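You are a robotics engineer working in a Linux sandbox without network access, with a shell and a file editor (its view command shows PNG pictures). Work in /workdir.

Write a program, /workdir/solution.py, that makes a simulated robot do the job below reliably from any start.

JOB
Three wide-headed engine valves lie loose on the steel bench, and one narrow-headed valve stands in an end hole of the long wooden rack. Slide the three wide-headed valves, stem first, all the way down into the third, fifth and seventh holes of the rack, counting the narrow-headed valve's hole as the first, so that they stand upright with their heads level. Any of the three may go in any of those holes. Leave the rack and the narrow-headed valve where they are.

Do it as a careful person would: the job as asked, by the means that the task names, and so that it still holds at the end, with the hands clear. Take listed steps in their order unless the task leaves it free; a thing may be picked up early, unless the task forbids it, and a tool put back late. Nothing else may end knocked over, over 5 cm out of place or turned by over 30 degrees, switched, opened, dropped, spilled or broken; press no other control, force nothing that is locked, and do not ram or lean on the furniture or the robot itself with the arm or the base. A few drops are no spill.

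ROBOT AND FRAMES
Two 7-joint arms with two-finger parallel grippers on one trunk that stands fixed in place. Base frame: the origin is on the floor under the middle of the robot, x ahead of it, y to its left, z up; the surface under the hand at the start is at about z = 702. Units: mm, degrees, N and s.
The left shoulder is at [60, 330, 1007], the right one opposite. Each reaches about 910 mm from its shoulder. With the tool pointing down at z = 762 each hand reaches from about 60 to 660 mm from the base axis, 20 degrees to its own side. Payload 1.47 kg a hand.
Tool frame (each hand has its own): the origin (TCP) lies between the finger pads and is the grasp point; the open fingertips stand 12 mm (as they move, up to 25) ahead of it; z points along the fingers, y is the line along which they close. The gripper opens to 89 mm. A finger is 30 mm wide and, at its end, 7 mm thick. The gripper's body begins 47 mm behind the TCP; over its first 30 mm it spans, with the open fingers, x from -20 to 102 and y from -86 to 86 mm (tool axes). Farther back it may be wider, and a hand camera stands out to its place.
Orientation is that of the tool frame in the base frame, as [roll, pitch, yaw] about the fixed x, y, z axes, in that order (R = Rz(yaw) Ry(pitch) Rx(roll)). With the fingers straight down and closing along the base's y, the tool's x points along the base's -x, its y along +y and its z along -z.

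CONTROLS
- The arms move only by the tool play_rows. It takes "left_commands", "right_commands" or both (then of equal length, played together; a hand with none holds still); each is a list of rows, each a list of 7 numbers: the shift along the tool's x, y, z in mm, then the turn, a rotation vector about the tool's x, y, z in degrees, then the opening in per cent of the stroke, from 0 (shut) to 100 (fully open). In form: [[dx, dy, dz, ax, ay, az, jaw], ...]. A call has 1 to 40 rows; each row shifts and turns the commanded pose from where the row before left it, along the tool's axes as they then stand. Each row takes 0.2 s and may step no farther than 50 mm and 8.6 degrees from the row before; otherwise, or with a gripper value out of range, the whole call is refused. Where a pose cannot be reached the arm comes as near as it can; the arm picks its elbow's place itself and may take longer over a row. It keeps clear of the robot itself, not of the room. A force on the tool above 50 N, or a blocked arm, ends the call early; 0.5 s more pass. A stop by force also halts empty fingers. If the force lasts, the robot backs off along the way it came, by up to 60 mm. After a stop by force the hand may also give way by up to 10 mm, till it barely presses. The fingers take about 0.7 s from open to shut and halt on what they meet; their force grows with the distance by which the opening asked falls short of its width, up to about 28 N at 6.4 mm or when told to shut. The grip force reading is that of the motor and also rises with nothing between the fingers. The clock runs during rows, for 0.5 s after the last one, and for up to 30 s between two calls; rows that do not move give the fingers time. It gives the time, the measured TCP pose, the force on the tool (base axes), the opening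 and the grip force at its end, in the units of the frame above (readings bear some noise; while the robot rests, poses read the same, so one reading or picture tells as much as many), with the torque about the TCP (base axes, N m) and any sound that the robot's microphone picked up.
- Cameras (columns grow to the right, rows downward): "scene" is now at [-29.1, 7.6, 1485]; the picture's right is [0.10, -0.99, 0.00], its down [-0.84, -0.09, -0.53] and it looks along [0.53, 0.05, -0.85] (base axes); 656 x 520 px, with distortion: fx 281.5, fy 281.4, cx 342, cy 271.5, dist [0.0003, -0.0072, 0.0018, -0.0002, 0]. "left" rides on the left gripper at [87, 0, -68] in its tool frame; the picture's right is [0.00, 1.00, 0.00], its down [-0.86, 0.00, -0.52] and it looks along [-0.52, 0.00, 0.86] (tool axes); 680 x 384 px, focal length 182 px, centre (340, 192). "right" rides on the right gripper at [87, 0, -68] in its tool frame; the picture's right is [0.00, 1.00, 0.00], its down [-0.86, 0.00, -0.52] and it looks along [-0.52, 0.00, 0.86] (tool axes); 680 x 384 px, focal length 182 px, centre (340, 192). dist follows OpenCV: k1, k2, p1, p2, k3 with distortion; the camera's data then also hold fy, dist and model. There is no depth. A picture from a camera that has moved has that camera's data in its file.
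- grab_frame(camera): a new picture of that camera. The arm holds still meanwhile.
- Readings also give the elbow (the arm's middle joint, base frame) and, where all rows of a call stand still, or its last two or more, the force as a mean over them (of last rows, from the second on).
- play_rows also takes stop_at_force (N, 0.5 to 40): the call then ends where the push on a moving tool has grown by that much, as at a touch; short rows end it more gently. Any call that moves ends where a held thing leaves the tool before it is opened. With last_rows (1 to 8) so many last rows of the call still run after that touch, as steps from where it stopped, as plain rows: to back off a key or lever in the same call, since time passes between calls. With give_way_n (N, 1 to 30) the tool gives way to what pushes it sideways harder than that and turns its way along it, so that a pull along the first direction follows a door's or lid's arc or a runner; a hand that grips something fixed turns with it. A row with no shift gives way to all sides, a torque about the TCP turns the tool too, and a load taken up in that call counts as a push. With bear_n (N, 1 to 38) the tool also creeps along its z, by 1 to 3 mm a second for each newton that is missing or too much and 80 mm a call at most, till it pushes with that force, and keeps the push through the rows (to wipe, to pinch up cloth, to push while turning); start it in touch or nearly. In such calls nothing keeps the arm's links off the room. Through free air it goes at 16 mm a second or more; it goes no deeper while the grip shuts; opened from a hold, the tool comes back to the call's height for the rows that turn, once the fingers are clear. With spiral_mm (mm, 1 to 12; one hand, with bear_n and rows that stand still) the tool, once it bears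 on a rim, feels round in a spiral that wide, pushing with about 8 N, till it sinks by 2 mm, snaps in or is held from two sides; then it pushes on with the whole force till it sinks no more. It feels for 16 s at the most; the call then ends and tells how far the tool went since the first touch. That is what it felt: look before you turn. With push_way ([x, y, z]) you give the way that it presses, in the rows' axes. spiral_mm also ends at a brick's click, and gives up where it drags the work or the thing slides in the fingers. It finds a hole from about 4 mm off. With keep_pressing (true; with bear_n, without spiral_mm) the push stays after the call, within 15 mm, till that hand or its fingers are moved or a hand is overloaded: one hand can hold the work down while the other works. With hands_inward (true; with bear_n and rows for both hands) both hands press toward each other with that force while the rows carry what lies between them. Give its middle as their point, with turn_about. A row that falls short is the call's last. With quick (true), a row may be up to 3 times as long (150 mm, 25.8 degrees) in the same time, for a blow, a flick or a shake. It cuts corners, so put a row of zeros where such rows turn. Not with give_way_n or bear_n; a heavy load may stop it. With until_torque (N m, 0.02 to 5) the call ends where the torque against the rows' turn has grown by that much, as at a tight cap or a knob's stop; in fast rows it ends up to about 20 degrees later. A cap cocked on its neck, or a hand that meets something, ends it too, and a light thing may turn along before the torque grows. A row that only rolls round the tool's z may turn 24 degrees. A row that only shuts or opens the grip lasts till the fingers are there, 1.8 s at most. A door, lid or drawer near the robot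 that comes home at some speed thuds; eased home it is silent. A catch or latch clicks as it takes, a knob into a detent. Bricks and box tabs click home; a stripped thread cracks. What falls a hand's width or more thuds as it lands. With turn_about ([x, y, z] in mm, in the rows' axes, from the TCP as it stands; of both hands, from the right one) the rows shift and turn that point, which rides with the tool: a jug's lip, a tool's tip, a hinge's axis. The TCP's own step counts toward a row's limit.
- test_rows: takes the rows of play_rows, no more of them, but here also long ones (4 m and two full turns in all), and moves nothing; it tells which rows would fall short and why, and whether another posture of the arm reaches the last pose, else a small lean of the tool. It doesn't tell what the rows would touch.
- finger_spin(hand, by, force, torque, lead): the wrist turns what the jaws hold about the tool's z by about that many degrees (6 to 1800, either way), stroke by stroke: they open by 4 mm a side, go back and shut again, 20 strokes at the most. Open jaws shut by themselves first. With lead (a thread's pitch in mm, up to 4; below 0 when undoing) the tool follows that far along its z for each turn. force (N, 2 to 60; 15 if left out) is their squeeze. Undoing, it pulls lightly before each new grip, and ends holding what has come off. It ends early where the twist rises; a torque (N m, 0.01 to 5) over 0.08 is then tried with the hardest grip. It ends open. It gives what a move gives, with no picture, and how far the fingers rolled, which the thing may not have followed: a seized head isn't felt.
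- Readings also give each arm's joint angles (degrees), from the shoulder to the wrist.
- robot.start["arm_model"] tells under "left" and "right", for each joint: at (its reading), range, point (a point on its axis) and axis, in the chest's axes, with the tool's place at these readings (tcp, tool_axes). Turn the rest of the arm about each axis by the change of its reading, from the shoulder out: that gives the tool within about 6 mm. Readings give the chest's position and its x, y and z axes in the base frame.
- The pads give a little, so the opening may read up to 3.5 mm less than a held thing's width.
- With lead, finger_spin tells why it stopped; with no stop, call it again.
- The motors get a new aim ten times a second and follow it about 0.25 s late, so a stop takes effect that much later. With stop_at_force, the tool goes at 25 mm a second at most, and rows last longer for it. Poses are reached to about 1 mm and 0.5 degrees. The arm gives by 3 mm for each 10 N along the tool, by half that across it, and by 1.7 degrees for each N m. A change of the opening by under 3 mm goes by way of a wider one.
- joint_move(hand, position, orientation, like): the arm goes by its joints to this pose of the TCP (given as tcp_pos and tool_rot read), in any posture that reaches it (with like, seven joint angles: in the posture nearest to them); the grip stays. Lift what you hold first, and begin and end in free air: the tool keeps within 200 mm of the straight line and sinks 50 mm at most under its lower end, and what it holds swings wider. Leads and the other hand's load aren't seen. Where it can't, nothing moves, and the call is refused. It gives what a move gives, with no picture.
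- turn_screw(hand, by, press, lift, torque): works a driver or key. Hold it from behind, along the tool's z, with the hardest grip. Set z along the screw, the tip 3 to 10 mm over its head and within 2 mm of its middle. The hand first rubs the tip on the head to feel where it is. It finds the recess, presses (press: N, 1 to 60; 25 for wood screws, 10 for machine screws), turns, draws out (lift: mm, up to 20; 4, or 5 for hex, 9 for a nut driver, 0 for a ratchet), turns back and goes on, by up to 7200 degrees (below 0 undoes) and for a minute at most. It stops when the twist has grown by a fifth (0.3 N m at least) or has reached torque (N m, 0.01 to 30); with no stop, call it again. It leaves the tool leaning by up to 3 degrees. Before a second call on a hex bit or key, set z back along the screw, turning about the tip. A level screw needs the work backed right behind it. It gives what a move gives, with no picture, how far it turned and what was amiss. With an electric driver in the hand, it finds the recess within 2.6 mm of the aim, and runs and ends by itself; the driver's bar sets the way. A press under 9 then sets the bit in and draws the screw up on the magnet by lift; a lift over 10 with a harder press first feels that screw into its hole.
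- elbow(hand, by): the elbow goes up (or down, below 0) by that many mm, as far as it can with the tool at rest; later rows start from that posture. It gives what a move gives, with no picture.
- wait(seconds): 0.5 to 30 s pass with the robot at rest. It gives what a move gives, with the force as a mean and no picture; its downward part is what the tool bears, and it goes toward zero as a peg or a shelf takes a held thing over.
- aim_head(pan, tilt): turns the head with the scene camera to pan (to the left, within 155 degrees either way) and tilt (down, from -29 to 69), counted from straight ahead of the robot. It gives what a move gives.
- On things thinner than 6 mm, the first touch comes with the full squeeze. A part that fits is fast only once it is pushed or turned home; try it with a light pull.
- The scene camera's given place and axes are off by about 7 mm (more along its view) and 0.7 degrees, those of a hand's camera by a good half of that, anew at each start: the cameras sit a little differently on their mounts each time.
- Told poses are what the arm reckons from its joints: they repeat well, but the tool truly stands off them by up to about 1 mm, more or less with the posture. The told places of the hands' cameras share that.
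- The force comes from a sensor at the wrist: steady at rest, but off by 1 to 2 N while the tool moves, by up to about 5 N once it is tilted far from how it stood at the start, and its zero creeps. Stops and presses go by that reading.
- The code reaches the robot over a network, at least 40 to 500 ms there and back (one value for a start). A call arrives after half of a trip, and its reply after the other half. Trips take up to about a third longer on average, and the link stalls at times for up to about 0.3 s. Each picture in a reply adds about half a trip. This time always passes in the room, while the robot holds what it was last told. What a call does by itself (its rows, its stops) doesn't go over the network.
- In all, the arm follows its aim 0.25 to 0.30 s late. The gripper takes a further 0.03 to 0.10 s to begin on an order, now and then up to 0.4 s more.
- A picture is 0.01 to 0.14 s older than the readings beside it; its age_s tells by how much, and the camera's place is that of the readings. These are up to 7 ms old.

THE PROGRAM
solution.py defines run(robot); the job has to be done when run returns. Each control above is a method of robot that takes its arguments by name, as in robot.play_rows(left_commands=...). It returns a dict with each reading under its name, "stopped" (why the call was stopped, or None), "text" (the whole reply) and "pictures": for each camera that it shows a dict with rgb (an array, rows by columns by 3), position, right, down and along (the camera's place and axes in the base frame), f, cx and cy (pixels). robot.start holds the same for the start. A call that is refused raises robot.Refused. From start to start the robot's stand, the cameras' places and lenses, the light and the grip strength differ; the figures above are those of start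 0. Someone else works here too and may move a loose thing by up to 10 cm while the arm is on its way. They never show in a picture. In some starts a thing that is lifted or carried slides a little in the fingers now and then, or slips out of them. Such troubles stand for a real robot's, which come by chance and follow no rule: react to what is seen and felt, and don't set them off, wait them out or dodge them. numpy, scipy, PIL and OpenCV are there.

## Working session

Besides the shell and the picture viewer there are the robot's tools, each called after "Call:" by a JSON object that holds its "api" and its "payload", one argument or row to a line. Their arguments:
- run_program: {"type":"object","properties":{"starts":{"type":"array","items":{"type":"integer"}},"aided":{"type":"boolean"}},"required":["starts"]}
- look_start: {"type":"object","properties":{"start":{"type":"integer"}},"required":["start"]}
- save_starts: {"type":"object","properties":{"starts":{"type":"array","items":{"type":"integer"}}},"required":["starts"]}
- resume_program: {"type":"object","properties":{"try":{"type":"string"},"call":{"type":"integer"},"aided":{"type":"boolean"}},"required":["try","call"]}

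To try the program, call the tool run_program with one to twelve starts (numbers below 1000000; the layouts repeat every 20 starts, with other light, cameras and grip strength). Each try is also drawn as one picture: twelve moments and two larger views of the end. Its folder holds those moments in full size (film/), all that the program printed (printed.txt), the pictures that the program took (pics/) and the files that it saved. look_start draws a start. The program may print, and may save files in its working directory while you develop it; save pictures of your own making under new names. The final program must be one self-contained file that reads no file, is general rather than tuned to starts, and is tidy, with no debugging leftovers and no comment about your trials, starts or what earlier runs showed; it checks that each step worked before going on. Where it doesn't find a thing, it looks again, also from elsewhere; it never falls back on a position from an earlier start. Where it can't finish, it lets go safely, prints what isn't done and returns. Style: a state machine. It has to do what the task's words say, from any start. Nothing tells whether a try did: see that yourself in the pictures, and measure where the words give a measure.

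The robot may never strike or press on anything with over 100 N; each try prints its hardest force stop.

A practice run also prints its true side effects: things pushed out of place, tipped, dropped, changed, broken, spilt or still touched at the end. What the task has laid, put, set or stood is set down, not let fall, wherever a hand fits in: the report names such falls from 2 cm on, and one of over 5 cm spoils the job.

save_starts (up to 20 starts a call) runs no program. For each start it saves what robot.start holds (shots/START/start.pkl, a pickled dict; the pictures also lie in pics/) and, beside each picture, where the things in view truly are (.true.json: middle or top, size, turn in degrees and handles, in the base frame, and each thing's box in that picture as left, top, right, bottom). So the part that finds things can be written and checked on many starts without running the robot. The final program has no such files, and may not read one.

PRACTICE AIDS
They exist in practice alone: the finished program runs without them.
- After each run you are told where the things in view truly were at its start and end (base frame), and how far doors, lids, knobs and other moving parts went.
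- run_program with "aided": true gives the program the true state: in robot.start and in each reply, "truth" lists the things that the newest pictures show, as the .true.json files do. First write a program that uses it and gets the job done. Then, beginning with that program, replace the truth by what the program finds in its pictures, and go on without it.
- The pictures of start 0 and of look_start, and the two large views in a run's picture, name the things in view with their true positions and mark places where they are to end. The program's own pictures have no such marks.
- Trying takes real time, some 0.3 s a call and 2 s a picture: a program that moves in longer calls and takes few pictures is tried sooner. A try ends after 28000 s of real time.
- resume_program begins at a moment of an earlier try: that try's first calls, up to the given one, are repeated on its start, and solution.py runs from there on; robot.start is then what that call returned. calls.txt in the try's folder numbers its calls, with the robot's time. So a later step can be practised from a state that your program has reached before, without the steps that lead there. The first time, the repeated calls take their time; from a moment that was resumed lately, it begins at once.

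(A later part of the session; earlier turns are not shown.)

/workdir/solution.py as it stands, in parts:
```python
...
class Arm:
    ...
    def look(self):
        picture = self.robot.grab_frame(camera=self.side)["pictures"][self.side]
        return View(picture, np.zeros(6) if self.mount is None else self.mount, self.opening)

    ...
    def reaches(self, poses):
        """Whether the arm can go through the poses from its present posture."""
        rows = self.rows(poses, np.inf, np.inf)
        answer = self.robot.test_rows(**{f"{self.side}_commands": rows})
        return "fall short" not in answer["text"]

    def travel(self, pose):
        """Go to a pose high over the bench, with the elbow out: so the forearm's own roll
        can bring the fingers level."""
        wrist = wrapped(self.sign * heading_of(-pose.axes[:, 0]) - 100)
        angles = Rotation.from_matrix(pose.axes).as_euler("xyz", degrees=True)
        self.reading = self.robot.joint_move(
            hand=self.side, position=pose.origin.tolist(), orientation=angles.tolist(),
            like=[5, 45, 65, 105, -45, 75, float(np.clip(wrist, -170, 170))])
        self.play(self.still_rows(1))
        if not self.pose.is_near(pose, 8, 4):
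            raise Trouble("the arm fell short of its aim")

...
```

Call:
{"api": "run_program", "payload": {
  "starts": [118,119,120,121,122,123]
}}

```text
start 118: the program ran to its end; ended at 255 s after 128 calls; force stops 0; side effects: none; picture: runs/037_start118/film.png
truly, at the start (base frame, mm): inlet valve middle [354.0, 117.0, 714.0], turned -64.0 degrees; rack hole 3 top [480.0, 70.0, 710.0], turned 180.0 degrees; inlet valve middle [354.0, -3.0, 714.0], turned -64.0 degrees; rack hole 5 top [480.0, -26.0, 710.0], turned 180.0 degrees; inlet valve middle [354.0, -123.0, 714.0], turned -64.0 degrees; rack hole 7 top [480.0, -122.0, 710.0], turned 180.0 degrees; exhaust valve middle [480.0, 166.0, 775.0], turned 180.0 degrees; cam bearing cap middle [568.0, 201.0, 713.0], turned -179.0 degrees; cam bearing cap middle [566.0, 243.0, 713.0], turned -178.0 degrees; cam bearing cap middle [563.0, 159.0, 713.0], turned 179.0 degrees; cream rag middle [752.0, -171.0, 838.0], its own corners [[763.0, -120.0, 820.0], [694.0, -145.0, 843.0], [739.0, -211.0, 815.0], [801.0, -175.0, 834.0]], 53% lying open; cam bearing cap middle [567.0, 117.0, 713.0], turned 179.0 degrees; spring retainer middle [668.0, 187.0, 710.0], turned 180.0 degrees; valve stem seal middle [596.0, 296.0, 712.0], turned 180.0 degrees; spring retainer middle [669.0, 239.0, 710.0], turned 180.0 degrees; valve stem seal middle [565.0, 296.0, 712.0], turned 180.0 degrees
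truly, at the end (base frame, mm): inlet valve middle [480.0, 70.0, 775.0], turned 177.0 degrees; rack hole 3 top [480.0, 70.0, 710.0], turned 180.0 degrees; inlet valve middle [480.0, -28.0, 775.0], turned 148.0 degrees; rack hole 5 top [480.0, -26.0, 710.0], turned 180.0 degrees; inlet valve middle [481.0, -122.0, 775.0], turned 149.0 degrees; rack hole 7 top [480.0, -122.0, 710.0], turned 180.0 degrees; exhaust valve middle [480.0, 166.0, 775.0], turned 180.0 degrees; wooden valve rack middle [480.0, -2.0, 727.0], turned 180.0 degrees; wire brush middle [530.0, 525.0, 722.0], turned -90.0 degrees; cam bearing cap middle [565.0, 75.0, 713.0], turned 180.0 degrees; cam bearing cap middle [567.0, 117.0, 713.0], turned 179.0 degrees; valve stem seal middle [534.0, 344.0, 712.0], turned 180.0 degrees; cam bearing cap middle [563.0, 159.0, 713.0], turned 179.0 degrees; valve stem seal middle [549.0, 320.0, 712.0], turned 180.0 degrees; valve stem seal middle [565.0, 344.0, 712.0], turned 180.0 degrees; valve stem seal middle [534.0, 296.0, 712.0], turned 180.0 degrees
truly, parts that move: second valve guide slides from 0 (shut) to 1 (open) mm: 0 at the start, 0 to 0 on the way, 0 at the end; third valve guide slides from 0 (shut) to 1 (open) mm: 0 at the start, 0 to 0 on the way, 0 at the end; fourth valve guide slides from 0 (shut) to 1 (open) mm: 0 at the start, 0 to 0 on the way, 0 at the end; fifth valve guide slides from 0 (shut) to 1 (open) mm: 0 at the start, 0 to 0 on the way, 0 at the end
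Done: the three wide-headed valves stand in holes 3, 5 and 7.

start 119: the program ran to its end; ended at 252 s after 112 calls; force stops 0; side effects: none; picture: runs/037_start119/film.png
truly, at the start (base frame, mm): inlet valve middle [354.0, 117.0, 714.0], turned -64.0 degrees; rack hole 3 top [480.0, 70.0, 710.0], turned 180.0 degrees; inlet valve middle [354.0, -3.0, 714.0], turned -64.0 degrees; rack hole 5 top [480.0, -26.0, 710.0], turned 180.0 degrees; inlet valve middle [354.0, -123.0, 714.0], turned -64.0 degrees; rack hole 7 top [480.0, -122.0, 710.0], turned 180.0 degrees; exhaust valve middle [480.0, 166.0, 775.0], turned 180.0 degrees; spring retainer middle [668.0, 187.0, 710.0], turned 180.0 degrees; spring retainer middle [669.0, 239.0, 710.0], turned 180.0 degrees; cam bearing cap middle [568.0, 201.0, 713.0], turned -179.0 degrees; spring retainer middle [670.0, 142.0, 710.0], turned 180.0 degrees; cam bearing cap middle [563.0, 159.0, 713.0], turned 179.0 degrees; spring retainer middle [709.0, 190.0, 710.0], turned 180.0 degrees; cam bearing cap middle [566.0, 243.0, 713.0], turned -178.0 degrees; valve spring middle [756.0, 187.0, 730.0], turned -39.0 degrees; spring retainer middle [709.0, 239.0, 710.0], turned 180.0 degrees
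truly, at the end (base frame, mm): inlet valve middle [481.0, 69.0, 775.0], turned 179.0 degrees; rack hole 3 top [480.0, 70.0, 710.0], turned 180.0 degrees; inlet valve middle [481.0, -28.0, 775.0], turned 148.0 degrees; rack hole 5 top [480.0, -26.0, 710.0], turned 180.0 degrees; inlet valve middle [480.0, -123.0, 775.0], turned 148.0 degrees; rack hole 7 top [480.0, -122.0, 710.0], turned 180.0 degrees; exhaust valve middle [480.0, 166.0, 775.0], turned 180.0 degrees; wooden valve rack middle [480.0, -2.0, 727.0], turned 180.0 degrees; cam bearing cap middle [565.0, 75.0, 713.0], turned 180.0 degrees; wire brush middle [530.0, 525.0, 722.0], turned -90.0 degrees; cam bearing cap middle [567.0, 117.0, 713.0], turned 179.0 degrees; valve stem seal middle [534.0, 344.0, 712.0], turned 180.0 degrees; cam bearing cap middle [563.0, 159.0, 713.0], turned 179.0 degrees; valve stem seal middle [549.0, 320.0, 712.0], turned 180.0 degrees; valve stem seal middle [565.0, 344.0, 712.0], turned 180.0 degrees; valve stem seal middle [534.0, 296.0, 712.0], turned 180.0 degrees
truly, parts that move: second valve guide slides from 0 (shut) to 1 (open) mm: 0 at the start, 0 to 0 on the way, 0 at the end; third valve guide slides from 0 (shut) to 1 (open) mm: 0 at the start, 0 to 0 on the way, 0 at the end; fifth valve guide slides from 0 (shut) to 1 (open) mm: 0 at the start, 0 to 0 on the way, 0 at the end; sixth valve guide slides from 0 (shut) to 1 (open) mm: 0 at the start, 0 to 0 on the way, 0 at the end; fourth valve guide slides from 0 (shut) to 1 (open) mm: 0 at the start, 0 to 0 on the way, 0 at the end
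Done: the three wide-headed valves stand in holes 3, 5 and 7.

start 120: the program ran to its end; ended at 292 s after 129 calls; force stops 0; side effects: none; picture: runs/037_start120/film.png
truly, at the start (base frame, mm): inlet valve middle [354.0, 67.0, 714.0], turned -64.0 degrees; rack hole 3 top [480.0, 20.0, 710.0], turned 180.0 degrees; inlet valve middle [354.0, -53.0, 714.0], turned -64.0 degrees; rack hole 5 top [480.0, -76.0, 710.0], turned 180.0 degrees; inlet valve middle [354.0, -173.0, 714.0], turned -64.0 degrees; rack hole 7 top [480.0, -172.0, 710.0], turned 180.0 degrees; exhaust valve middle [480.0, 116.0, 775.0], turned 180.0 degrees; cam bearing cap middle [568.0, 151.0, 713.0], turned -179.0 degrees; cam bearing cap middle [563.0, 109.0, 713.0], turned 179.0 degrees; spring retainer middle [668.0, 137.0, 710.0], turned 180.0 degrees; cam bearing cap middle [565.0, 193.0, 713.0], turned -178.0 degrees; spring retainer middle [670.0, 92.0, 710.0], turned 180.0 degrees; spring retainer middle [669.0, 189.0, 710.0], turned 180.0 degrees; cam bearing cap middle [567.0, 67.0, 713.0], turned 179.0 degrees; spring retainer middle [709.0, 140.0, 710.0], turned 180.0 degrees; valve spring middle [756.0, 137.0, 730.0], turned -39.0 degrees
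truly, at the end (base frame, mm): inlet valve middle [481.0, 21.0, 775.0], turned 179.0 degrees; rack hole 3 top [480.0, 20.0, 710.0], turned 180.0 degrees; inlet valve middle [481.0, -77.0, 775.0], turned 146.0 degrees; inlet valve middle [481.0, -173.0, 775.0], turned 147.0 degrees; rack hole 7 top [480.0, -172.0, 710.0], turned 180.0 degrees; exhaust valve middle [480.0, 116.0, 775.0], turned 180.0 degrees; wooden valve rack middle [480.0, -52.0, 727.0], turned 180.0 degrees; wire brush middle [530.0, 475.0, 722.0], turned -90.0 degrees; cam bearing cap middle [565.0, 25.0, 713.0], turned 180.0 degrees; cam bearing cap middle [567.0, 67.0, 713.0], turned 179.0 degrees; cam bearing cap middle [563.0, 109.0, 713.0], turned 179.0 degrees; valve stem seal middle [534.0, 294.0, 712.0], turned 180.0 degrees; paint brush middle [600.0, 480.0, 710.0], turned -88.0 degrees; valve stem seal middle [565.0, 294.0, 712.0], turned 180.0 degrees; valve stem seal middle [549.0, 270.0, 712.0], turned 180.0 degrees; cam bearing cap middle [568.0, 151.0, 713.0], turned -179.0 degrees
truly, parts that move: fourth valve guide slides from 0 (shut) to 1 (open) mm: 0 at the start, 0 to 0 on the way, 0 at the end; second valve guide slides from 0 (shut) to 1 (open) mm: 0 at the start, 0 to 0 on the way, 0 at the end; third valve guide slides from 0 (shut) to 1 (open) mm: 0 at the start, 0 to 0 on the way, 0 at the end
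Done: the three wide-headed valves stand in holes 3, 5 and 7.

start 121: the program ran to its end; ended at 233 s after 118 calls; force stops 0; side effects: none; picture: runs/037_start121/film.png
truly, at the start (base frame, mm): inlet valve middle [404.0, 167.0, 714.0], turned -64.0 degrees; rack hole 3 top [530.0, 120.0, 710.0], turned 180.0 degrees; inlet valve middle [404.0, 47.0, 714.0], turned -64.0 degrees; rack hole 5 top [530.0, 24.0, 710.0], turned 180.0 degrees; inlet valve middle [404.0, -73.0, 714.0], turned -64.0 degrees; rack hole 7 top [530.0, -72.0, 710.0], turned 180.0 degrees; exhaust valve middle [530.0, 216.0, 775.0], turned 180.0 degrees; cream rag middle [802.0, -121.0, 838.0], its own corners [[813.0, -70.0, 820.0], [744.0, -95.0, 843.0], [789.0, -161.0, 815.0], [851.0, -125.0, 834.0]], 53% lying open; third valve guide middle [837.0, -218.0, 839.0], slid to 0.0 (shut 0.0, open 1.0); second valve guide middle [832.0, -169.0, 839.0], slid to 0.0 (shut 0.0, open 1.0); fourth valve guide middle [843.0, -266.0, 839.0], slid to 0.0 (shut 0.0, open 1.0); fifth valve guide middle [848.0, -315.0, 839.0], slid to 0.0 (shut 0.0, open 1.0); cylinder head middle [854.0, -285.0, 806.0], turned -174.0 degrees; sixth valve guide middle [853.0, -364.0, 839.0], slid to 0.0 (shut 0.0, open 1.0); cam bearing cap middle [613.0, 209.0, 713.0], turned 179.0 degrees; cam bearing cap middle [618.0, 251.0, 713.0], turned -179.0 degrees
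truly, at the end (base frame, mm): inlet valve middle [531.0, 119.0, 775.0], turned -179.0 degrees; rack hole 3 top [530.0, 120.0, 710.0], turned 180.0 degrees; inlet valve middle [531.0, 23.0, 775.0], turned -179.0 degrees; rack hole 5 top [530.0, 24.0, 710.0], turned 180.0 degrees; inlet valve middle [530.0, -73.0, 775.0], turned 149.0 degrees; rack hole 7 top [530.0, -72.0, 710.0], turned 180.0 degrees; exhaust valve middle [530.0, 216.0, 775.0], turned 180.0 degrees; wooden valve rack middle [530.0, 48.0, 727.0], turned 180.0 degrees; cam bearing cap middle [615.0, 125.0, 713.0], turned 180.0 degrees; cam bearing cap middle [617.0, 167.0, 713.0], turned 179.0 degrees; cam bearing cap middle [613.0, 209.0, 713.0], turned 179.0 degrees; cam bearing cap middle [618.0, 251.0, 713.0], turned -179.0 degrees; wire hook middle [610.0, -525.0, 704.0], turned -155.0 degrees; cam bearing cap middle [616.0, 293.0, 713.0], turned -178.0 degrees; spring retainer middle [720.0, 192.0, 710.0], turned 180.0 degrees; cream rag middle [802.0, -121.0, 838.0], its own corners [[813.0, -70.0, 820.0], [744.0, -95.0, 843.0], [789.0, -161.0, 815.0], [851.0, -125.0, 834.0]], 53% lying open
truly, parts that move: third valve guide slides from 0 (shut) to 1 (open) mm: 0 at the start, 0 to 0 on the way, 0 at the end; second valve guide slides from 0 (shut) to 1 (open) mm: 0 at the start, 0 to 0 on the way, 0 at the end; fourth valve guide slides from 0 (shut) to 1 (open) mm: 0 at the start, 0 to 0 on the way, 0 at the end; fifth valve guide slides from 0 (shut) to 1 (open) mm: 0 at the start, 0 to 0 on the way, 0 at the end; sixth valve guide slides from 0 (shut) to 1 (open) mm: 0 at the start, 0 to 0 on the way, 0 at the end; seventh valve guide slides from 0 (shut) to 1 (open) mm: 0 at the start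, 0 to 0 on the way, 0 at the end
Done: the three wide-headed valves stand in holes 3, 5 and 7.

start 122: the program ran to its end; ended at 238 s after 118 calls; force stops 0; side effects: none; picture: runs/037_start122/film.png
truly, at the start (base frame, mm): inlet valve middle [354.0, 117.0, 714.0], turned -64.0 degrees; rack hole 3 top [480.0, 70.0, 710.0], turned 180.0 degrees; inlet valve middle [354.0, -3.0, 714.0], turned -64.0 degrees; rack hole 5 top [480.0, -26.0, 710.0], turned 180.0 degrees; inlet valve middle [354.0, -123.0, 714.0], turned -64.0 degrees; rack hole 7 top [480.0, -122.0, 710.0], turned 180.0 degrees; exhaust valve middle [480.0, 166.0, 775.0], turned 180.0 degrees; cam bearing cap middle [563.0, 159.0, 713.0], turned 179.0 degrees; wooden valve rack middle [480.0, -2.0, 727.0], turned 180.0 degrees; cam bearing cap middle [567.0, 117.0, 713.0], turned 179.0 degrees; cam bearing cap middle [568.0, 201.0, 713.0], turned -179.0 degrees; cam bearing cap middle [565.0, 75.0, 713.0], turned 180.0 degrees; cam bearing cap middle [566.0, 243.0, 713.0], turned -178.0 degrees; valve stem seal middle [534.0, 296.0, 712.0], turned 180.0 degrees; cream rag middle [752.0, -171.0, 838.0], its own corners [[763.0, -120.0, 820.0], [694.0, -145.0, 843.0], [739.0, -211.0, 815.0], [801.0, -175.0, 834.0]], 53% lying open; valve stem seal middle [565.0, 296.0, 712.0], turned 180.0 degrees
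truly, at the end (base frame, mm): inlet valve middle [481.0, 71.0, 775.0], turned 179.0 degrees; rack hole 3 top [480.0, 70.0, 710.0], turned 180.0 degrees; inlet valve middle [480.0, -28.0, 775.0], turned 146.0 degrees; rack hole 5 top [480.0, -26.0, 710.0], turned 180.0 degrees; inlet valve middle [481.0, -124.0, 775.0], turned 147.0 degrees; rack hole 7 top [480.0, -122.0, 710.0], turned 180.0 degrees; exhaust valve middle [480.0, 166.0, 775.0], turned 180.0 degrees; wooden valve rack middle [480.0, -2.0, 727.0], turned 180.0 degrees; cam bearing cap middle [565.0, 75.0, 713.0], turned 180.0 degrees; wire brush middle [530.0, 525.0, 722.0], turned -90.0 degrees; cam bearing cap middle [567.0, 117.0, 713.0], turned 179.0 degrees; valve stem seal middle [534.0, 344.0, 712.0], turned 180.0 degrees; cam bearing cap middle [563.0, 159.0, 713.0], turned 179.0 degrees; valve stem seal middle [549.0, 320.0, 712.0], turned 180.0 degrees; valve stem seal middle [565.0, 344.0, 712.0], turned 180.0 degrees; valve stem seal middle [534.0, 296.0, 712.0], turned 180.0 degrees
truly, parts that move: second valve guide slides from 0 (shut) to 1 (open) mm: 0 at the start, 0 to 0 on the way, 0 at the end; third valve guide slides from 0 (shut) to 1 (open) mm: 0 at the start, 0 to 0 on the way, 0 at the end; fourth valve guide slides from 0 (shut) to 1 (open) mm: 0 at the start, 0 to 0 on the way, 0 at the end; fifth valve guide slides from 0 (shut) to 1 (open) mm: 0 at the start, 0 to 0 on the way, 0 at the end; sixth valve guide slides from 0 (shut) to 1 (open) mm: 0 at the start, 0 to 0 on the way, 0 at the end
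Done: the three wide-headed valves stand in holes 3, 5 and 7.

start 123: the program ran to its end; ended at 262 s after 129 calls; force stops 0; side effects: none; picture: runs/037_start123/film.png
truly, at the start (base frame, mm): inlet valve middle [354.0, 67.0, 714.0], turned -64.0 degrees; rack hole 3 top [480.0, 20.0, 710.0], turned 180.0 degrees; inlet valve middle [354.0, -53.0, 714.0], turned -64.0 degrees; rack hole 5 top [480.0, -76.0, 710.0], turned 180.0 degrees; inlet valve middle [354.0, -173.0, 714.0], turned -64.0 degrees; rack hole 7 top [480.0, -172.0, 710.0], turned 180.0 degrees; exhaust valve middle [480.0, 116.0, 775.0], turned 180.0 degrees; cam bearing cap middle [563.0, 109.0, 713.0], turned 179.0 degrees; cam bearing cap middle [567.0, 67.0, 713.0], turned 179.0 degrees; cam bearing cap middle [568.0, 151.0, 713.0], turned -179.0 degrees; cam bearing cap middle [565.0, 25.0, 713.0], turned 180.0 degrees; wooden valve rack middle [480.0, -52.0, 727.0], turned 180.0 degrees; cam bearing cap middle [565.0, 193.0, 713.0], turned -178.0 degrees; cream rag middle [752.0, -221.0, 838.0], its own corners [[763.0, -170.0, 820.0], [694.0, -195.0, 843.0], [739.0, -261.0, 815.0], [801.0, -225.0, 834.0]], 53% lying open; valve stem seal middle [534.0, 246.0, 712.0], turned 180.0 degrees; third valve guide middle [787.0, -318.0, 839.0], slid to 0.0 (shut 0.0, open 1.0)
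truly, at the end (base frame, mm): inlet valve middle [481.0, 20.0, 775.0], turned 173.0 degrees; rack hole 3 top [480.0, 20.0, 710.0], turned 180.0 degrees; inlet valve middle [481.0, -78.0, 775.0], turned 145.0 degrees; inlet valve middle [481.0, -172.0, 775.0], turned 145.0 degrees; rack hole 7 top [480.0, -172.0, 710.0], turned 180.0 degrees; exhaust valve middle [480.0, 116.0, 775.0], turned 180.0 degrees; wooden valve rack middle [480.0, -52.0, 727.0], turned 180.0 degrees; wire brush middle [530.0, 475.0, 722.0], turned -90.0 degrees; cam bearing cap middle [565.0, 25.0, 713.0], turned 180.0 degrees; cam bearing cap middle [567.0, 67.0, 713.0], turned 179.0 degrees; cam bearing cap middle [563.0, 109.0, 713.0], turned 179.0 degrees; valve stem seal middle [534.0, 294.0, 712.0], turned 180.0 degrees; paint brush middle [600.0, 480.0, 710.0], turned -88.0 degrees; valve stem seal middle [565.0, 294.0, 712.0], turned 180.0 degrees; valve stem seal middle [549.0, 270.0, 712.0], turned 180.0 degrees; cam bearing cap middle [568.0, 151.0, 713.0], turned -179.0 degrees
truly, parts that move: third valve guide slides from 0 (shut) to 1 (open) mm: 0 at the start, 0 to 0 on the way, 0 at the end; second valve guide slides from 0 (shut) to 1 (open) mm: 0 at the start, 0 to 0 on the way, 0 at the end; fourth valve guide slides from 0 (shut) to 1 (open) mm: 0 at the start, 0 to 0 on the way, 0 at the end; fifth valve guide slides from 0 (shut) to 1 (open) mm: 0 at the start, 0 to 0 on the way, 0 at the end; sixth valve guide slides from 0 (shut) to 1 (open) mm: 0 at the start, 0 to 0 on the way, 0 at the end
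Done: the three wide-headed valves stand in holes 3, 5 and 7.
```

Call:
{"api": "run_program", "payload": {
  "starts": [124,125,126,127,128,129]
}}

```text
start 124: the program ran to its end; ended at 987 s after 368 calls; force stops 0; side effects: none; picture: runs/038_start124/film.png
truly, at the start (base frame, mm): inlet valve middle [404.0, 167.0, 714.0], turned -64.0 degrees; rack hole 3 top [530.0, 120.0, 710.0], turned 180.0 degrees; inlet valve middle [404.0, 47.0, 714.0], turned -64.0 degrees; rack hole 5 top [530.0, 24.0, 710.0], turned 180.0 degrees; inlet valve middle [404.0, -73.0, 714.0], turned -64.0 degrees; rack hole 7 top [530.0, -72.0, 710.0], turned 180.0 degrees; exhaust valve middle [530.0, 216.0, 775.0], turned 180.0 degrees; wooden valve rack middle [530.0, 48.0, 727.0], turned 180.0 degrees; cream rag middle [802.0, -121.0, 838.0], its own corners [[813.0, -70.0, 820.0], [744.0, -95.0, 843.0], [789.0, -161.0, 815.0], [851.0, -125.0, 834.0]], 53% lying open; third valve guide middle [837.0, -218.0, 839.0], slid to 0.0 (shut 0.0, open 1.0); fourth valve guide middle [843.0, -266.0, 839.0], slid to 0.0 (shut 0.0, open 1.0); cam bearing cap middle [613.0, 209.0, 713.0], turned 179.0 degrees; cam bearing cap middle [617.0, 167.0, 713.0], turned 179.0 degrees; cam bearing cap middle [618.0, 251.0, 713.0], turned -179.0 degrees; cam bearing cap middle [615.0, 125.0, 713.0], turned 180.0 degrees; cam bearing cap middle [616.0, 293.0, 713.0], turned -178.0 degrees
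truly, at the end (base frame, mm): inlet valve middle [531.0, 120.0, 775.0], turned 177.0 degrees; rack hole 3 top [530.0, 120.0, 710.0], turned 180.0 degrees; inlet valve middle [531.0, 23.0, 775.0], turned 179.0 degrees; inlet valve middle [531.0, -73.0, 775.0], turned -83.0 degrees; rack hole 7 top [530.0, -72.0, 710.0], turned 180.0 degrees; exhaust valve middle [530.0, 216.0, 775.0], turned 180.0 degrees; wooden valve rack middle [530.0, 48.0, 727.0], turned 180.0 degrees; cam bearing cap middle [615.0, 125.0, 713.0], turned 180.0 degrees; cam bearing cap middle [617.0, 167.0, 713.0], turned 179.0 degrees; cam bearing cap middle [613.0, 209.0, 713.0], turned 179.0 degrees; cam bearing cap middle [618.0, 251.0, 713.0], turned -179.0 degrees; wire hook middle [610.0, -525.0, 704.0], turned -155.0 degrees; cam bearing cap middle [616.0, 293.0, 713.0], turned -178.0 degrees; spring retainer middle [720.0, 192.0, 710.0], turned 180.0 degrees; cream rag middle [802.0, -121.0, 838.0], its own corners [[813.0, -70.0, 820.0], [744.0, -95.0, 843.0], [789.0, -161.0, 815.0], [851.0, -125.0, 834.0]], 53% lying open; valve stem seal middle [584.0, 346.0, 712.0], turned 180.0 degrees
truly, parts that move: third valve guide slides from 0 (shut) to 1 (open) mm: 0 at the start, 0 to 0 on the way, 0 at the end; fourth valve guide slides from 0 (shut) to 1 (open) mm: 0 at the start, 0 to 0 on the way, 0 at the end; second valve guide slides from 0 (shut) to 1 (open) mm: 0 at the start, 0 to 0 on the way, 0 at the end; fifth valve guide slides from 0 (shut) to 1 (open) mm: 0 at the start, 0 to 0 on the way, 0 at the end
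Done: the three wide-headed valves stand in holes 3, 5 and 7.

start 125: the program ran to its end; ended at 311 s after 126 calls; force stops 0; side effects: none; picture: runs/038_start125/film.png
truly, at the start (base frame, mm): inlet valve middle [354.0, 117.0, 714.0], turned -64.0 degrees; rack hole 3 top [480.0, 70.0, 710.0], turned 180.0 degrees; inlet valve middle [354.0, -3.0, 714.0], turned -64.0 degrees; rack hole 5 top [480.0, -26.0, 710.0], turned 180.0 degrees; inlet valve middle [354.0, -123.0, 714.0], turned -64.0 degrees; rack hole 7 top [480.0, -122.0, 710.0], turned 180.0 degrees; exhaust valve middle [480.0, 166.0, 775.0], turned 180.0 degrees; cream rag middle [752.0, -171.0, 838.0], its own corners [[763.0, -120.0, 820.0], [694.0, -145.0, 843.0], [739.0, -211.0, 815.0], [801.0, -175.0, 834.0]], 53% lying open; second valve guide middle [782.0, -219.0, 839.0], slid to 0.0 (shut 0.0, open 1.0); third valve guide middle [787.0, -268.0, 839.0], slid to 0.0 (shut 0.0, open 1.0); fourth valve guide middle [793.0, -316.0, 839.0], slid to 0.0 (shut 0.0, open 1.0); fifth valve guide middle [798.0, -365.0, 839.0], slid to 0.0 (shut 0.0, open 1.0); cam bearing cap middle [563.0, 159.0, 713.0], turned 179.0 degrees; cam bearing cap middle [568.0, 201.0, 713.0], turned -179.0 degrees; cylinder head middle [804.0, -335.0, 806.0], turned -174.0 degrees; cam bearing cap middle [567.0, 117.0, 713.0], turned 179.0 degrees
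truly, at the end (base frame, mm): inlet valve middle [480.0, 69.0, 775.0], turned 177.0 degrees; rack hole 3 top [481.0, 70.0, 710.0], turned -180.0 degrees; inlet valve middle [480.0, -25.0, 775.0], turned -3.0 degrees; rack hole 5 top [481.0, -26.0, 710.0], turned -180.0 degrees; inlet valve middle [485.0, -126.0, 775.0], turned 158.0 degrees; rack hole 7 top [481.0, -122.0, 710.0], turned -180.0 degrees; exhaust valve middle [480.0, 166.0, 775.0], turned -180.0 degrees; wooden valve rack middle [481.0, -2.0, 727.0], turned -180.0 degrees; cam bearing cap middle [565.0, 75.0, 713.0], turned 180.0 degrees; cam bearing cap middle [567.0, 117.0, 713.0], turned 179.0 degrees; cam bearing cap middle [563.0, 159.0, 713.0], turned 179.0 degrees; cam bearing cap middle [568.0, 201.0, 713.0], turned -179.0 degrees; wire hook middle [560.0, -575.0, 704.0], turned -155.0 degrees; cam bearing cap middle [566.0, 243.0, 713.0], turned -178.0 degrees; spring retainer middle [670.0, 142.0, 710.0], turned 180.0 degrees; cream rag middle [752.0, -171.0, 838.0], its own corners [[763.0, -120.0, 820.0], [694.0, -145.0, 843.0], [739.0, -211.0, 815.0], [801.0, -175.0, 834.0]], 53% lying open
truly, parts that move: second valve guide slides from 0 (shut) to 1 (open) mm: 0 at the start, 0 to 0 on the way, 0 at the end; third valve guide slides from 0 (shut) to 1 (open) mm: 0 at the start, 0 to 0 on the way, 0 at the end; fourth valve guide slides from 0 (shut) to 1 (open) mm: 0 at the start, 0 to 0 on the way, 0 at the end; fifth valve guide slides from 0 (shut) to 1 (open) mm: 0 at the start, 0 to 0 on the way, 0 at the end; sixth valve guide slides from 0 (shut) to 1 (open) mm: 0 at the start, 0 to 0 on the way, 0 at the end
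Done: the three wide-headed valves stand in holes 3, 5 and 7.

start 126: the program ran to its end; ended at 283 s after 141 calls; force stops 0; side effects: none; picture: runs/038_start126/film.png
truly, at the start (base frame, mm): inlet valve middle [354.0, 67.0, 714.0], turned -64.0 degrees; rack hole 3 top [480.0, 20.0, 710.0], turned 180.0 degrees; inlet valve middle [354.0, -53.0, 714.0], turned -64.0 degrees; rack hole 5 top [480.0, -76.0, 710.0], turned 180.0 degrees; inlet valve middle [354.0, -173.0, 714.0], turned -64.0 degrees; rack hole 7 top [480.0, -172.0, 710.0], turned 180.0 degrees; exhaust valve middle [480.0, 116.0, 775.0], turned 180.0 degrees; cam bearing cap middle [563.0, 109.0, 713.0], turned 179.0 degrees; cam bearing cap middle [567.0, 67.0, 713.0], turned 179.0 degrees; cam bearing cap middle [568.0, 151.0, 713.0], turned -179.0 degrees; wooden valve rack middle [480.0, -52.0, 727.0], turned 180.0 degrees; cam bearing cap middle [565.0, 25.0, 713.0], turned 180.0 degrees; cam bearing cap middle [565.0, 193.0, 713.0], turned -178.0 degrees; valve stem seal middle [534.0, 246.0, 712.0], turned 180.0 degrees; cream rag middle [752.0, -221.0, 838.0], its own corners [[763.0, -170.0, 820.0], [694.0, -195.0, 843.0], [739.0, -261.0, 815.0], [801.0, -225.0, 834.0]], 53% lying open; valve stem seal middle [565.0, 246.0, 712.0], turned 180.0 degrees
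truly, at the end (base frame, mm): inlet valve middle [481.0, 21.0, 775.0], turned 180.0 degrees; rack hole 3 top [480.0, 20.0, 710.0], turned 180.0 degrees; inlet valve middle [479.0, -76.0, 775.0], turned 148.0 degrees; rack hole 5 top [480.0, -76.0, 710.0], turned 180.0 degrees; inlet valve middle [480.0, -172.0, 775.0], turned 143.0 degrees; rack hole 7 top [480.0, -172.0, 710.0], turned 180.0 degrees; exhaust valve middle [480.0, 116.0, 775.0], turned 180.0 degrees; wooden valve rack middle [480.0, -52.0, 727.0], turned 180.0 degrees; wire brush middle [530.0, 475.0, 722.0], turned -90.0 degrees; cam bearing cap middle [565.0, 25.0, 713.0], turned 180.0 degrees; cam bearing cap middle [567.0, 67.0, 713.0], turned 179.0 degrees; cam bearing cap middle [563.0, 109.0, 713.0], turned 179.0 degrees; valve stem seal middle [534.0, 294.0, 712.0], turned 180.0 degrees; paint brush middle [600.0, 480.0, 710.0], turned -88.0 degrees; valve stem seal middle [565.0, 294.0, 712.0], turned 180.0 degrees; valve stem seal middle [549.0, 270.0, 712.0], turned 180.0 degrees
truly, parts that move: second valve guide slides from 0 (shut) to 1 (open) mm: 0 at the start, 0 to 0 on the way, 0 at the end; third valve guide slides from 0 (shut) to 1 (open) mm: 0 at the start, 0 to 0 on the way, 0 at the end; fourth valve guide slides from 0 (shut) to 1 (open) mm: 0 at the start, 0 to 0 on the way, 0 at the end; fifth valve guide slides from 0 (shut) to 1 (open) mm: 0 at the start, 0 to 0 on the way, 0 at the end; sixth valve guide slides from 0 (shut) to 1 (open) mm: 0 at the start, 0 to 0 on the way, 0 at the end
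Done: the three wide-headed valves stand in holes 3, 5 and 7.

start 127: the program ran to its end; ended at 281 s after 149 calls; force stops 0; side effects: none; picture: runs/038_start127/film.png
truly, at the start (base frame, mm): inlet valve middle [404.0, 167.0, 714.0], turned -64.0 degrees; rack hole 3 top [530.0, 120.0, 710.0], turned 180.0 degrees; inlet valve middle [404.0, 47.0, 714.0], turned -64.0 degrees; rack hole 5 top [530.0, 24.0, 710.0], turned 180.0 degrees; inlet valve middle [404.0, -73.0, 714.0], turned -64.0 degrees; rack hole 7 top [530.0, -72.0, 710.0], turned 180.0 degrees; exhaust valve middle [530.0, 216.0, 775.0], turned 180.0 degrees; cam bearing cap middle [618.0, 251.0, 713.0], turned -179.0 degrees; cam bearing cap middle [613.0, 209.0, 713.0], turned 179.0 degrees; cam bearing cap middle [615.0, 293.0, 713.0], turned -178.0 degrees; valve stem seal middle [584.0, 346.0, 712.0], turned 180.0 degrees; cam bearing cap middle [617.0, 167.0, 713.0], turned 179.0 degrees; valve stem seal middle [615.0, 346.0, 712.0], turned 180.0 degrees; valve stem seal middle [599.0, 370.0, 712.0], turned 180.0 degrees; valve stem seal middle [584.0, 394.0, 712.0], turned 180.0 degrees; wooden valve rack middle [530.0, 48.0, 727.0], turned 180.0 degrees
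truly, at the end (base frame, mm): inlet valve middle [531.0, 121.0, 775.0], turned 175.0 degrees; rack hole 3 top [530.0, 120.0, 710.0], turned 180.0 degrees; inlet valve middle [531.0, 23.0, 775.0], turned 176.0 degrees; rack hole 5 top [530.0, 24.0, 710.0], turned 180.0 degrees; inlet valve middle [531.0, -72.0, 775.0], turned 143.0 degrees; rack hole 7 top [530.0, -72.0, 710.0], turned 180.0 degrees; exhaust valve middle [530.0, 216.0, 775.0], turned 180.0 degrees; wooden valve rack middle [530.0, 48.0, 727.0], turned 180.0 degrees; cam bearing cap middle [615.0, 125.0, 713.0], turned 180.0 degrees; cam bearing cap middle [617.0, 167.0, 713.0], turned 179.0 degrees; cam bearing cap middle [613.0, 209.0, 713.0], turned 179.0 degrees; cam bearing cap middle [618.0, 251.0, 713.0], turned -179.0 degrees; wire hook middle [610.0, -525.0, 704.0], turned -155.0 degrees; cam bearing cap middle [615.0, 293.0, 713.0], turned -178.0 degrees; spring retainer middle [720.0, 192.0, 710.0], turned -180.0 degrees; cream rag middle [802.0, -121.0, 838.0], its own corners [[813.0, -70.0, 820.0], [744.0, -95.0, 843.0], [789.0, -161.0, 815.0], [851.0, -125.0, 834.0]], 53% lying open
truly, parts that move: second valve guide slides from 0 (shut) to 1 (open) mm: 0 at the start, 0 to 0 on the way, 0 at the end; third valve guide slides from 0 (shut) to 1 (open) mm: 0 at the start, 0 to 0 on the way, 0 at the end; fourth valve guide slides from 0 (shut) to 1 (open) mm: 0 at the start, 0 to 0 on the way, 0 at the end
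Done: the three wide-headed valves stand in holes 3, 5 and 7.

start 128: the program ran to its end; ended at 369 s after 179 calls; force stops 0; side effects: none; picture: runs/038_start128/film.png
truly, at the start (base frame, mm): inlet valve middle [354.0, 117.0, 714.0], turned -64.0 degrees; rack hole 3 top [480.0, 70.0, 710.0], turned 180.0 degrees; inlet valve middle [354.0, -3.0, 714.0], turned -64.0 degrees; rack hole 5 top [480.0, -26.0, 710.0], turned 180.0 degrees; inlet valve middle [354.0, -123.0, 714.0], turned -64.0 degrees; rack hole 7 top [480.0, -122.0, 710.0], turned 180.0 degrees; exhaust valve middle [480.0, 166.0, 775.0], turned 180.0 degrees; cam bearing cap middle [568.0, 201.0, 713.0], turned -179.0 degrees; cam bearing cap middle [566.0, 243.0, 713.0], turned -178.0 degrees; cam bearing cap middle [563.0, 159.0, 713.0], turned 179.0 degrees; valve stem seal middle [534.0, 296.0, 712.0], turned 180.0 degrees; valve stem seal middle [565.0, 296.0, 712.0], turned 180.0 degrees; cam bearing cap middle [567.0, 117.0, 713.0], turned 179.0 degrees; valve stem seal middle [596.0, 296.0, 712.0], turned 180.0 degrees; valve stem seal middle [549.0, 320.0, 712.0], turned 180.0 degrees; valve stem seal middle [581.0, 320.0, 712.0], turned 180.0 degrees
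truly, at the end (base frame, mm): inlet valve middle [480.0, 70.0, 775.0], turned -179.0 degrees; rack hole 3 top [480.0, 70.0, 710.0], turned 180.0 degrees; inlet valve middle [480.0, -26.0, 775.0], turned -177.0 degrees; rack hole 5 top [480.0, -26.0, 710.0], turned 180.0 degrees; inlet valve middle [481.0, -122.0, 775.0], turned 143.0 degrees; rack hole 7 top [480.0, -122.0, 710.0], turned 180.0 degrees; exhaust valve middle [480.0, 166.0, 775.0], turned 180.0 degrees; wooden valve rack middle [480.0, -2.0, 727.0], turned 180.0 degrees; cam bearing cap middle [565.0, 75.0, 713.0], turned 180.0 degrees; cam bearing cap middle [567.0, 117.0, 713.0], turned 179.0 degrees; cam bearing cap middle [563.0, 159.0, 713.0], turned 179.0 degrees; cam bearing cap middle [568.0, 201.0, 713.0], turned -179.0 degrees; wire hook middle [560.0, -575.0, 704.0], turned -155.0 degrees; cam bearing cap middle [566.0, 243.0, 713.0], turned -178.0 degrees; spring retainer middle [670.0, 142.0, 710.0], turned 180.0 degrees; cream rag middle [752.0, -171.0, 838.0], its own corners [[763.0, -120.0, 820.0], [694.0, -145.0, 843.0], [739.0, -211.0, 815.0], [801.0, -175.0, 834.0]], 53% lying open
truly, parts that move: second valve guide slides from 0 (shut) to 1 (open) mm: 0 at the start, 0 to 0 on the way, 0 at the end; third valve guide slides from 0 (shut) to 1 (open) mm: 0 at the start, 0 to 0 on the way, 0 at the end; fourth valve guide slides from 0 (shut) to 1 (open) mm: 0 at the start, 0 to 0 on the way, 0 at the end; fifth valve guide slides from 0 (shut) to 1 (open) mm: 0 at the start, 0 to 0 on the way, 0 at the end; sixth valve guide slides from 0 (shut) to 1 (open) mm: 0 at the start, 0 to 0 on the way, 0 at the end
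Done: the three wide-headed valves stand in holes 3, 5 and 7.

start 129: the program ran to its end; ended at 569 s after 222 calls; force stops 0; side effects: none; picture: runs/038_start129/film.png
truly, at the start (base frame, mm): inlet valve middle [354.0, 67.0, 714.0], turned -64.0 degrees; rack hole 3 top [480.0, 20.0, 710.0], turned 180.0 degrees; inlet valve middle [354.0, -53.0, 714.0], turned -64.0 degrees; rack hole 5 top [480.0, -76.0, 710.0], turned 180.0 degrees; inlet valve middle [354.0, -173.0, 714.0], turned -64.0 degrees; rack hole 7 top [480.0, -172.0, 710.0], turned 180.0 degrees; exhaust valve middle [480.0, 116.0, 775.0], turned 180.0 degrees; cream rag middle [752.0, -221.0, 838.0], its own corners [[763.0, -170.0, 820.0], [694.0, -195.0, 843.0], [739.0, -261.0, 815.0], [801.0, -225.0, 834.0]], 53% lying open; second valve guide middle [782.0, -269.0, 839.0], slid to 0.0 (shut 0.0, open 1.0); third valve guide middle [787.0, -318.0, 839.0], slid to 0.0 (shut 0.0, open 1.0); fourth valve guide middle [793.0, -366.0, 839.0], slid to 0.0 (shut 0.0, open 1.0); cam bearing cap middle [563.0, 109.0, 713.0], turned 179.0 degrees; cam bearing cap middle [568.0, 151.0, 713.0], turned -179.0 degrees; fifth valve guide middle [798.0, -415.0, 839.0], slid to 0.0 (shut 0.0, open 1.0); cam bearing cap middle [567.0, 67.0, 713.0], turned 179.0 degrees; cam bearing cap middle [565.0, 193.0, 713.0], turned -178.0 degrees
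truly, at the end (base frame, mm): inlet valve middle [503.0, 26.0, 803.0], turned 156.0 degrees; rack hole 3 top [480.0, 20.0, 710.0], turned 180.0 degrees; inlet valve middle [480.0, -78.0, 775.0], turned 85.0 degrees; rack hole 5 top [480.0, -76.0, 710.0], turned 180.0 degrees; inlet valve middle [481.0, -174.0, 775.0], turned 146.0 degrees; rack hole 7 top [480.0, -172.0, 710.0], turned 180.0 degrees; exhaust valve middle [480.0, 116.0, 775.0], turned 180.0 degrees; cam bearing cap middle [567.0, 67.0, 713.0], turned 179.0 degrees; cam bearing cap middle [565.0, 25.0, 713.0], turned 180.0 degrees; cam bearing cap middle [563.0, 109.0, 713.0], turned 179.0 degrees; cam bearing cap middle [568.0, 151.0, 713.0], turned -179.0 degrees; wooden valve rack middle [480.0, -52.0, 727.0], turned 180.0 degrees; spring retainer middle [670.0, 92.0, 710.0], turned 180.0 degrees; spring retainer middle [668.0, 137.0, 710.0], turned 180.0 degrees; cam bearing cap middle [565.0, 193.0, 713.0], turned -178.0 degrees; spring retainer middle [710.0, 91.0, 710.0], turned 180.0 degrees
truly, parts that move: second valve guide slides from 0 (shut) to 1 (open) mm: 0 at the start, 0 to 0 on the way, 0 at the end; third valve guide slides from 0 (shut) to 1 (open) mm: 0 at the start, 0 to 0 on the way, 0 at the end; fourth valve guide slides from 0 (shut) to 1 (open) mm: 0 at the start, 0 to 0 on the way, 0 at the end; fifth valve guide slides from 0 (shut) to 1 (open) mm: 0 at the start, 0 to 0 on the way, 0 at the end; sixth valve guide slides from 0 (shut) to 1 (open) mm: 0 at the start, 0 to 0 on the way, 0 at the end; seventh valve guide slides from 0 (shut) to 1 (open) mm: 0 at the start, 0 to 0 on the way, 0 at the end
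Not done: no valve stands in hole 3. no loose valve was found that a hand can take
```

```bash
cd /workdir; cmp solution.py dev/final_v7.py && echo same; for s in 125 129; do echo == $s; cat runs/038_start$s/calls.txt | awk '{print $1,$2,$4}' | tr '\n' ';' | sed 's/play_rows/P/g;s/grab_frame/G/g;s/joint_move/J/g;s/test_rows/T/g' | cut -c1-2300; echo; ls runs/038_start$s/pics | grep png | tr '\n' ' ' | sed 's/.png//g'; echo; done
```

```text
same
== 125
1 5.0 J;2 6.2 P;3 12.0 J;4 13.2 P;5 14.8 aim_head;6 15.3 G;7 17.0 P;8 19.9 J;9 21.1 P;10 21.5 G;11 25.3 J;12 26.5 P;13 27.0 G;14 30.6 J;15 31.8 P;16 32.3 G;17 34.3 J;18 35.5 P;19 35.9 G;20 41.3 P;21 45.3 J;22 46.5 P;23 47.0 T;24 54.9 P;25 55.4 G;26 57.7 T;27 63.0 P;28 63.4 G;29 65.2 P;30 73.0 P;31 73.5 G;32 77.2 P;33 77.6 G;34 79.5 P;35 80.0 G;36 86.8 P;37 88.2 P;38 88.6 G;39 91.2 P;40 93.2 P;41 93.6 G;42 96.1 P;43 98.3 P;44 101.9 J;45 103.1 P;46 103.5 G;47 112.4 J;48 113.6 P;49 115.0 P;50 117.7 J;51 118.9 P;52 119.3 G;53 122.9 J;54 124.1 P;55 124.6 G;56 127.8 J;57 129.0 P;58 129.5 G;59 131.9 J;60 133.1 P;61 133.5 G;62 139.6 P;63 143.6 J;64 144.8 P;65 145.2 T;66 153.1 P;67 153.6 G;68 157.1 T;69 162.3 P;70 162.8 G;71 164.8 P;72 172.4 P;73 172.9 G;74 176.6 P;75 177.0 G;76 178.9 P;77 179.4 G;78 184.6 P;79 186.8 P;80 187.2 G;81 189.8 P;82 193.2 J;83 194.4 P;84 194.9 G;85 203.1 P;86 207.1 J;87 208.3 P;88 208.7 T;89 216.7 P;90 217.1 G;91 220.3 T;92 225.5 P;93 225.9 G;94 228.0 P;95 230.8 P;96 233.4 P;97 236.2 J;98 237.4 P;99 237.9 G;100 246.4 P;101 249.9 J;102 251.1 P;103 251.6 T;104 259.5 P;105 260.0 G;106 264.9 T;107 270.1 P;108 270.6 G;109 272.8 P;110 279.8 P;111 280.3 G;112 284.0 P;113 284.4 G;114 286.4 P;115 286.8 G;116 293.6 P;117 295.0 P;118 295.5 G;119 298.1 P;120 300.0 P;121 300.5 G;122 303.0 P;123 305.2 P;124 308.8 J;125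 310.0 P;126 310.4 G;

000_left 000_right 000_scene 008_scene 013_right 017_right 021_right 024_right 033_right 037_right 041_right 043_right 046_right 050_right 054_right 060_right 069_left 072_left 076_left 079_left 087_left 091_left 095_left 097_left 099_left 103_left 108_left 115_left 119_left 126_left 134_left 137_left 141_left 143_left 145_left 149_left 152_left 157_left 
== 129
1 3.9 J;2 4.8 P;3 10.5 J;4 11.6 P;5 13.1 aim_head;6 13.3 G;7 14.8 P;8 17.4 J;9 18.4 P;10 18.6 G;11 21.1 J;12 22.1 P;13 22.4 G;14 25.9 J;15 26.9 P;16 27.1 G;17 28.7 J;18 29.7 P;19 30.0 G;20 35.1 P;21 39.3 J;22 40.3 P;23 40.6 T;24 48.3 P;25 48.6 G;26 50.7 T;27 55.8 P;28 56.0 G;29 57.7 P;30 65.1 P;31 65.4 G;32 66.9 P;33 67.2 G;34 70.6 P;35 70.8 G;36 72.4 P;37 72.8 G;38 79.3 P;39 80.5 P;40 80.8 G;41 83.2 P;42 85.0 P;43 85.2 G;44 87.4 P;45 89.4 P;46 92.1 J;47 93.1 P;48 93.4 G;49 99.4 P;50 103.7 J;51 104.8 P;52 105.0 T;53 112.7 P;54 113.0 G;55 115.1 T;56 120.1 P;57 120.4 G;58 122.1 P;59 125.4 P;60 127.8 P;61 131.0 J;62 132.0 P;63 132.3 G;64 138.4 P;65 141.9 J;66 142.9 P;67 143.2 T;68 150.9 P;69 151.2 G;70 153.3 T;71 158.3 P;72 158.5 G;73 160.3 P;74 166.5 P;75 166.8 G;76 170.2 P;77 170.5 G;78 172.1 P;79 172.3 G;80 178.8 P;81 179.9 P;82 180.2 G;83 182.4 P;84 184.3 P;85 184.5 G;86 186.7 P;87 188.7 P;88 191.5 J;89 192.6 P;90 192.8 G;91 202.8 J;92 203.8 P;93 205.0 P;94 208.7 J;95 209.6 P;96 209.9 G;97 213.7 J;98 214.7 P;99 214.9 G;100 218.7 J;101 219.7 P;102 220.0 G;103 221.6 J;104 222.6 P;105 222.9 G;106 231.4 P;107 235.1 J;108 236.1 P;109 236.4 T;110 244.2 P;111 244.4 G;112 246.8 T;113 251.7 P;114 252.9 P;115 254.3 P;116 254.6 G;117 256.3 P;118 264.0 P;119 264.2 G;120 267.6 P;121 267.9 G;122 269.6 P;123 269.8 G;124 272.7 P;125 273.9 P;126 274.2 G;127 276.3 P;128 276.6 G;129 279.5 P;130 280.7 P;131 280.9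 G;132 283.0 P;133 283.4 G;134 285.0 P;135 285.3 G;136 291.0 P;137 292.5 P;138 292.8 G;139 294.5 P;140 295.7 P;141 295.9 G;142 297.9 P;143 299.1 P;144 299.4 G;145 302.7 P;146 304.7 P;147 304.9 G;148 307.0 P;149 310.5 J;150 311.5 P;151 311.7 G;152 322.0 J;153 323.0 P;154 323.3 G;155 334.3 J;156 335.3 P;157 335.6 G;158 344.2 J;159 345.2 P;160 345.5 G;161 356.1 J;162 357.1 P;163 357.3 G;164 367.6 J;165 368.6 P;166 368.9 G;167 377.8 J;168 378.8 P;169 383.7 J;170 384.8 P;171 385.1 G;172 397.1 J;173 398.1 P;174 398.4 G;175 408.9 J;176 409.9 P;177 410.1 G;178 418.3 J;179 419.3 P;180 419.5 G;181 430.1 J;182 431.2 P;183 431.5 G;184 439.1 J;185 441.0 P;186 445.3 J;187 446.3 P;188 446.5 G;189 459.5 J;190 460.5 P;191 460.8 G;192 471.0 J;193 472.1 P;194 472.3 G;195 479.3 J;196 480.3 P;197 480.6 G;198 490.6 J;199 491.6 P;200 491.9 G;201 500.2 J;202 501.2 P;203 501.4 G;204 509.9 J;205 

000_left 000_right 000_scene 007_scene 012_left 015_left 019_left 022_left 031_left 035_left 039_left 041_left 044_left 046_left 050_left 054_left 060_left 069_left 073_left 080_left 088_left 091_left 095_left 098_left 100_left 104_left 107_left 113_left 120_right 124_right 127_right 130_right 138_right 143_right 147_right 149_right 151_right 154_right 156_right 160_right 162_right 164_right 167_right 171_right 174_right 177_right 182_right 185_right 189_right 192_right 196_right 199_right 205_left 209_left 212_left 216_left 219_left 226_right 229_right 233_right 236_right 239_right 243_right 248_left 252_left 255_left 258_left 262_left 
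```

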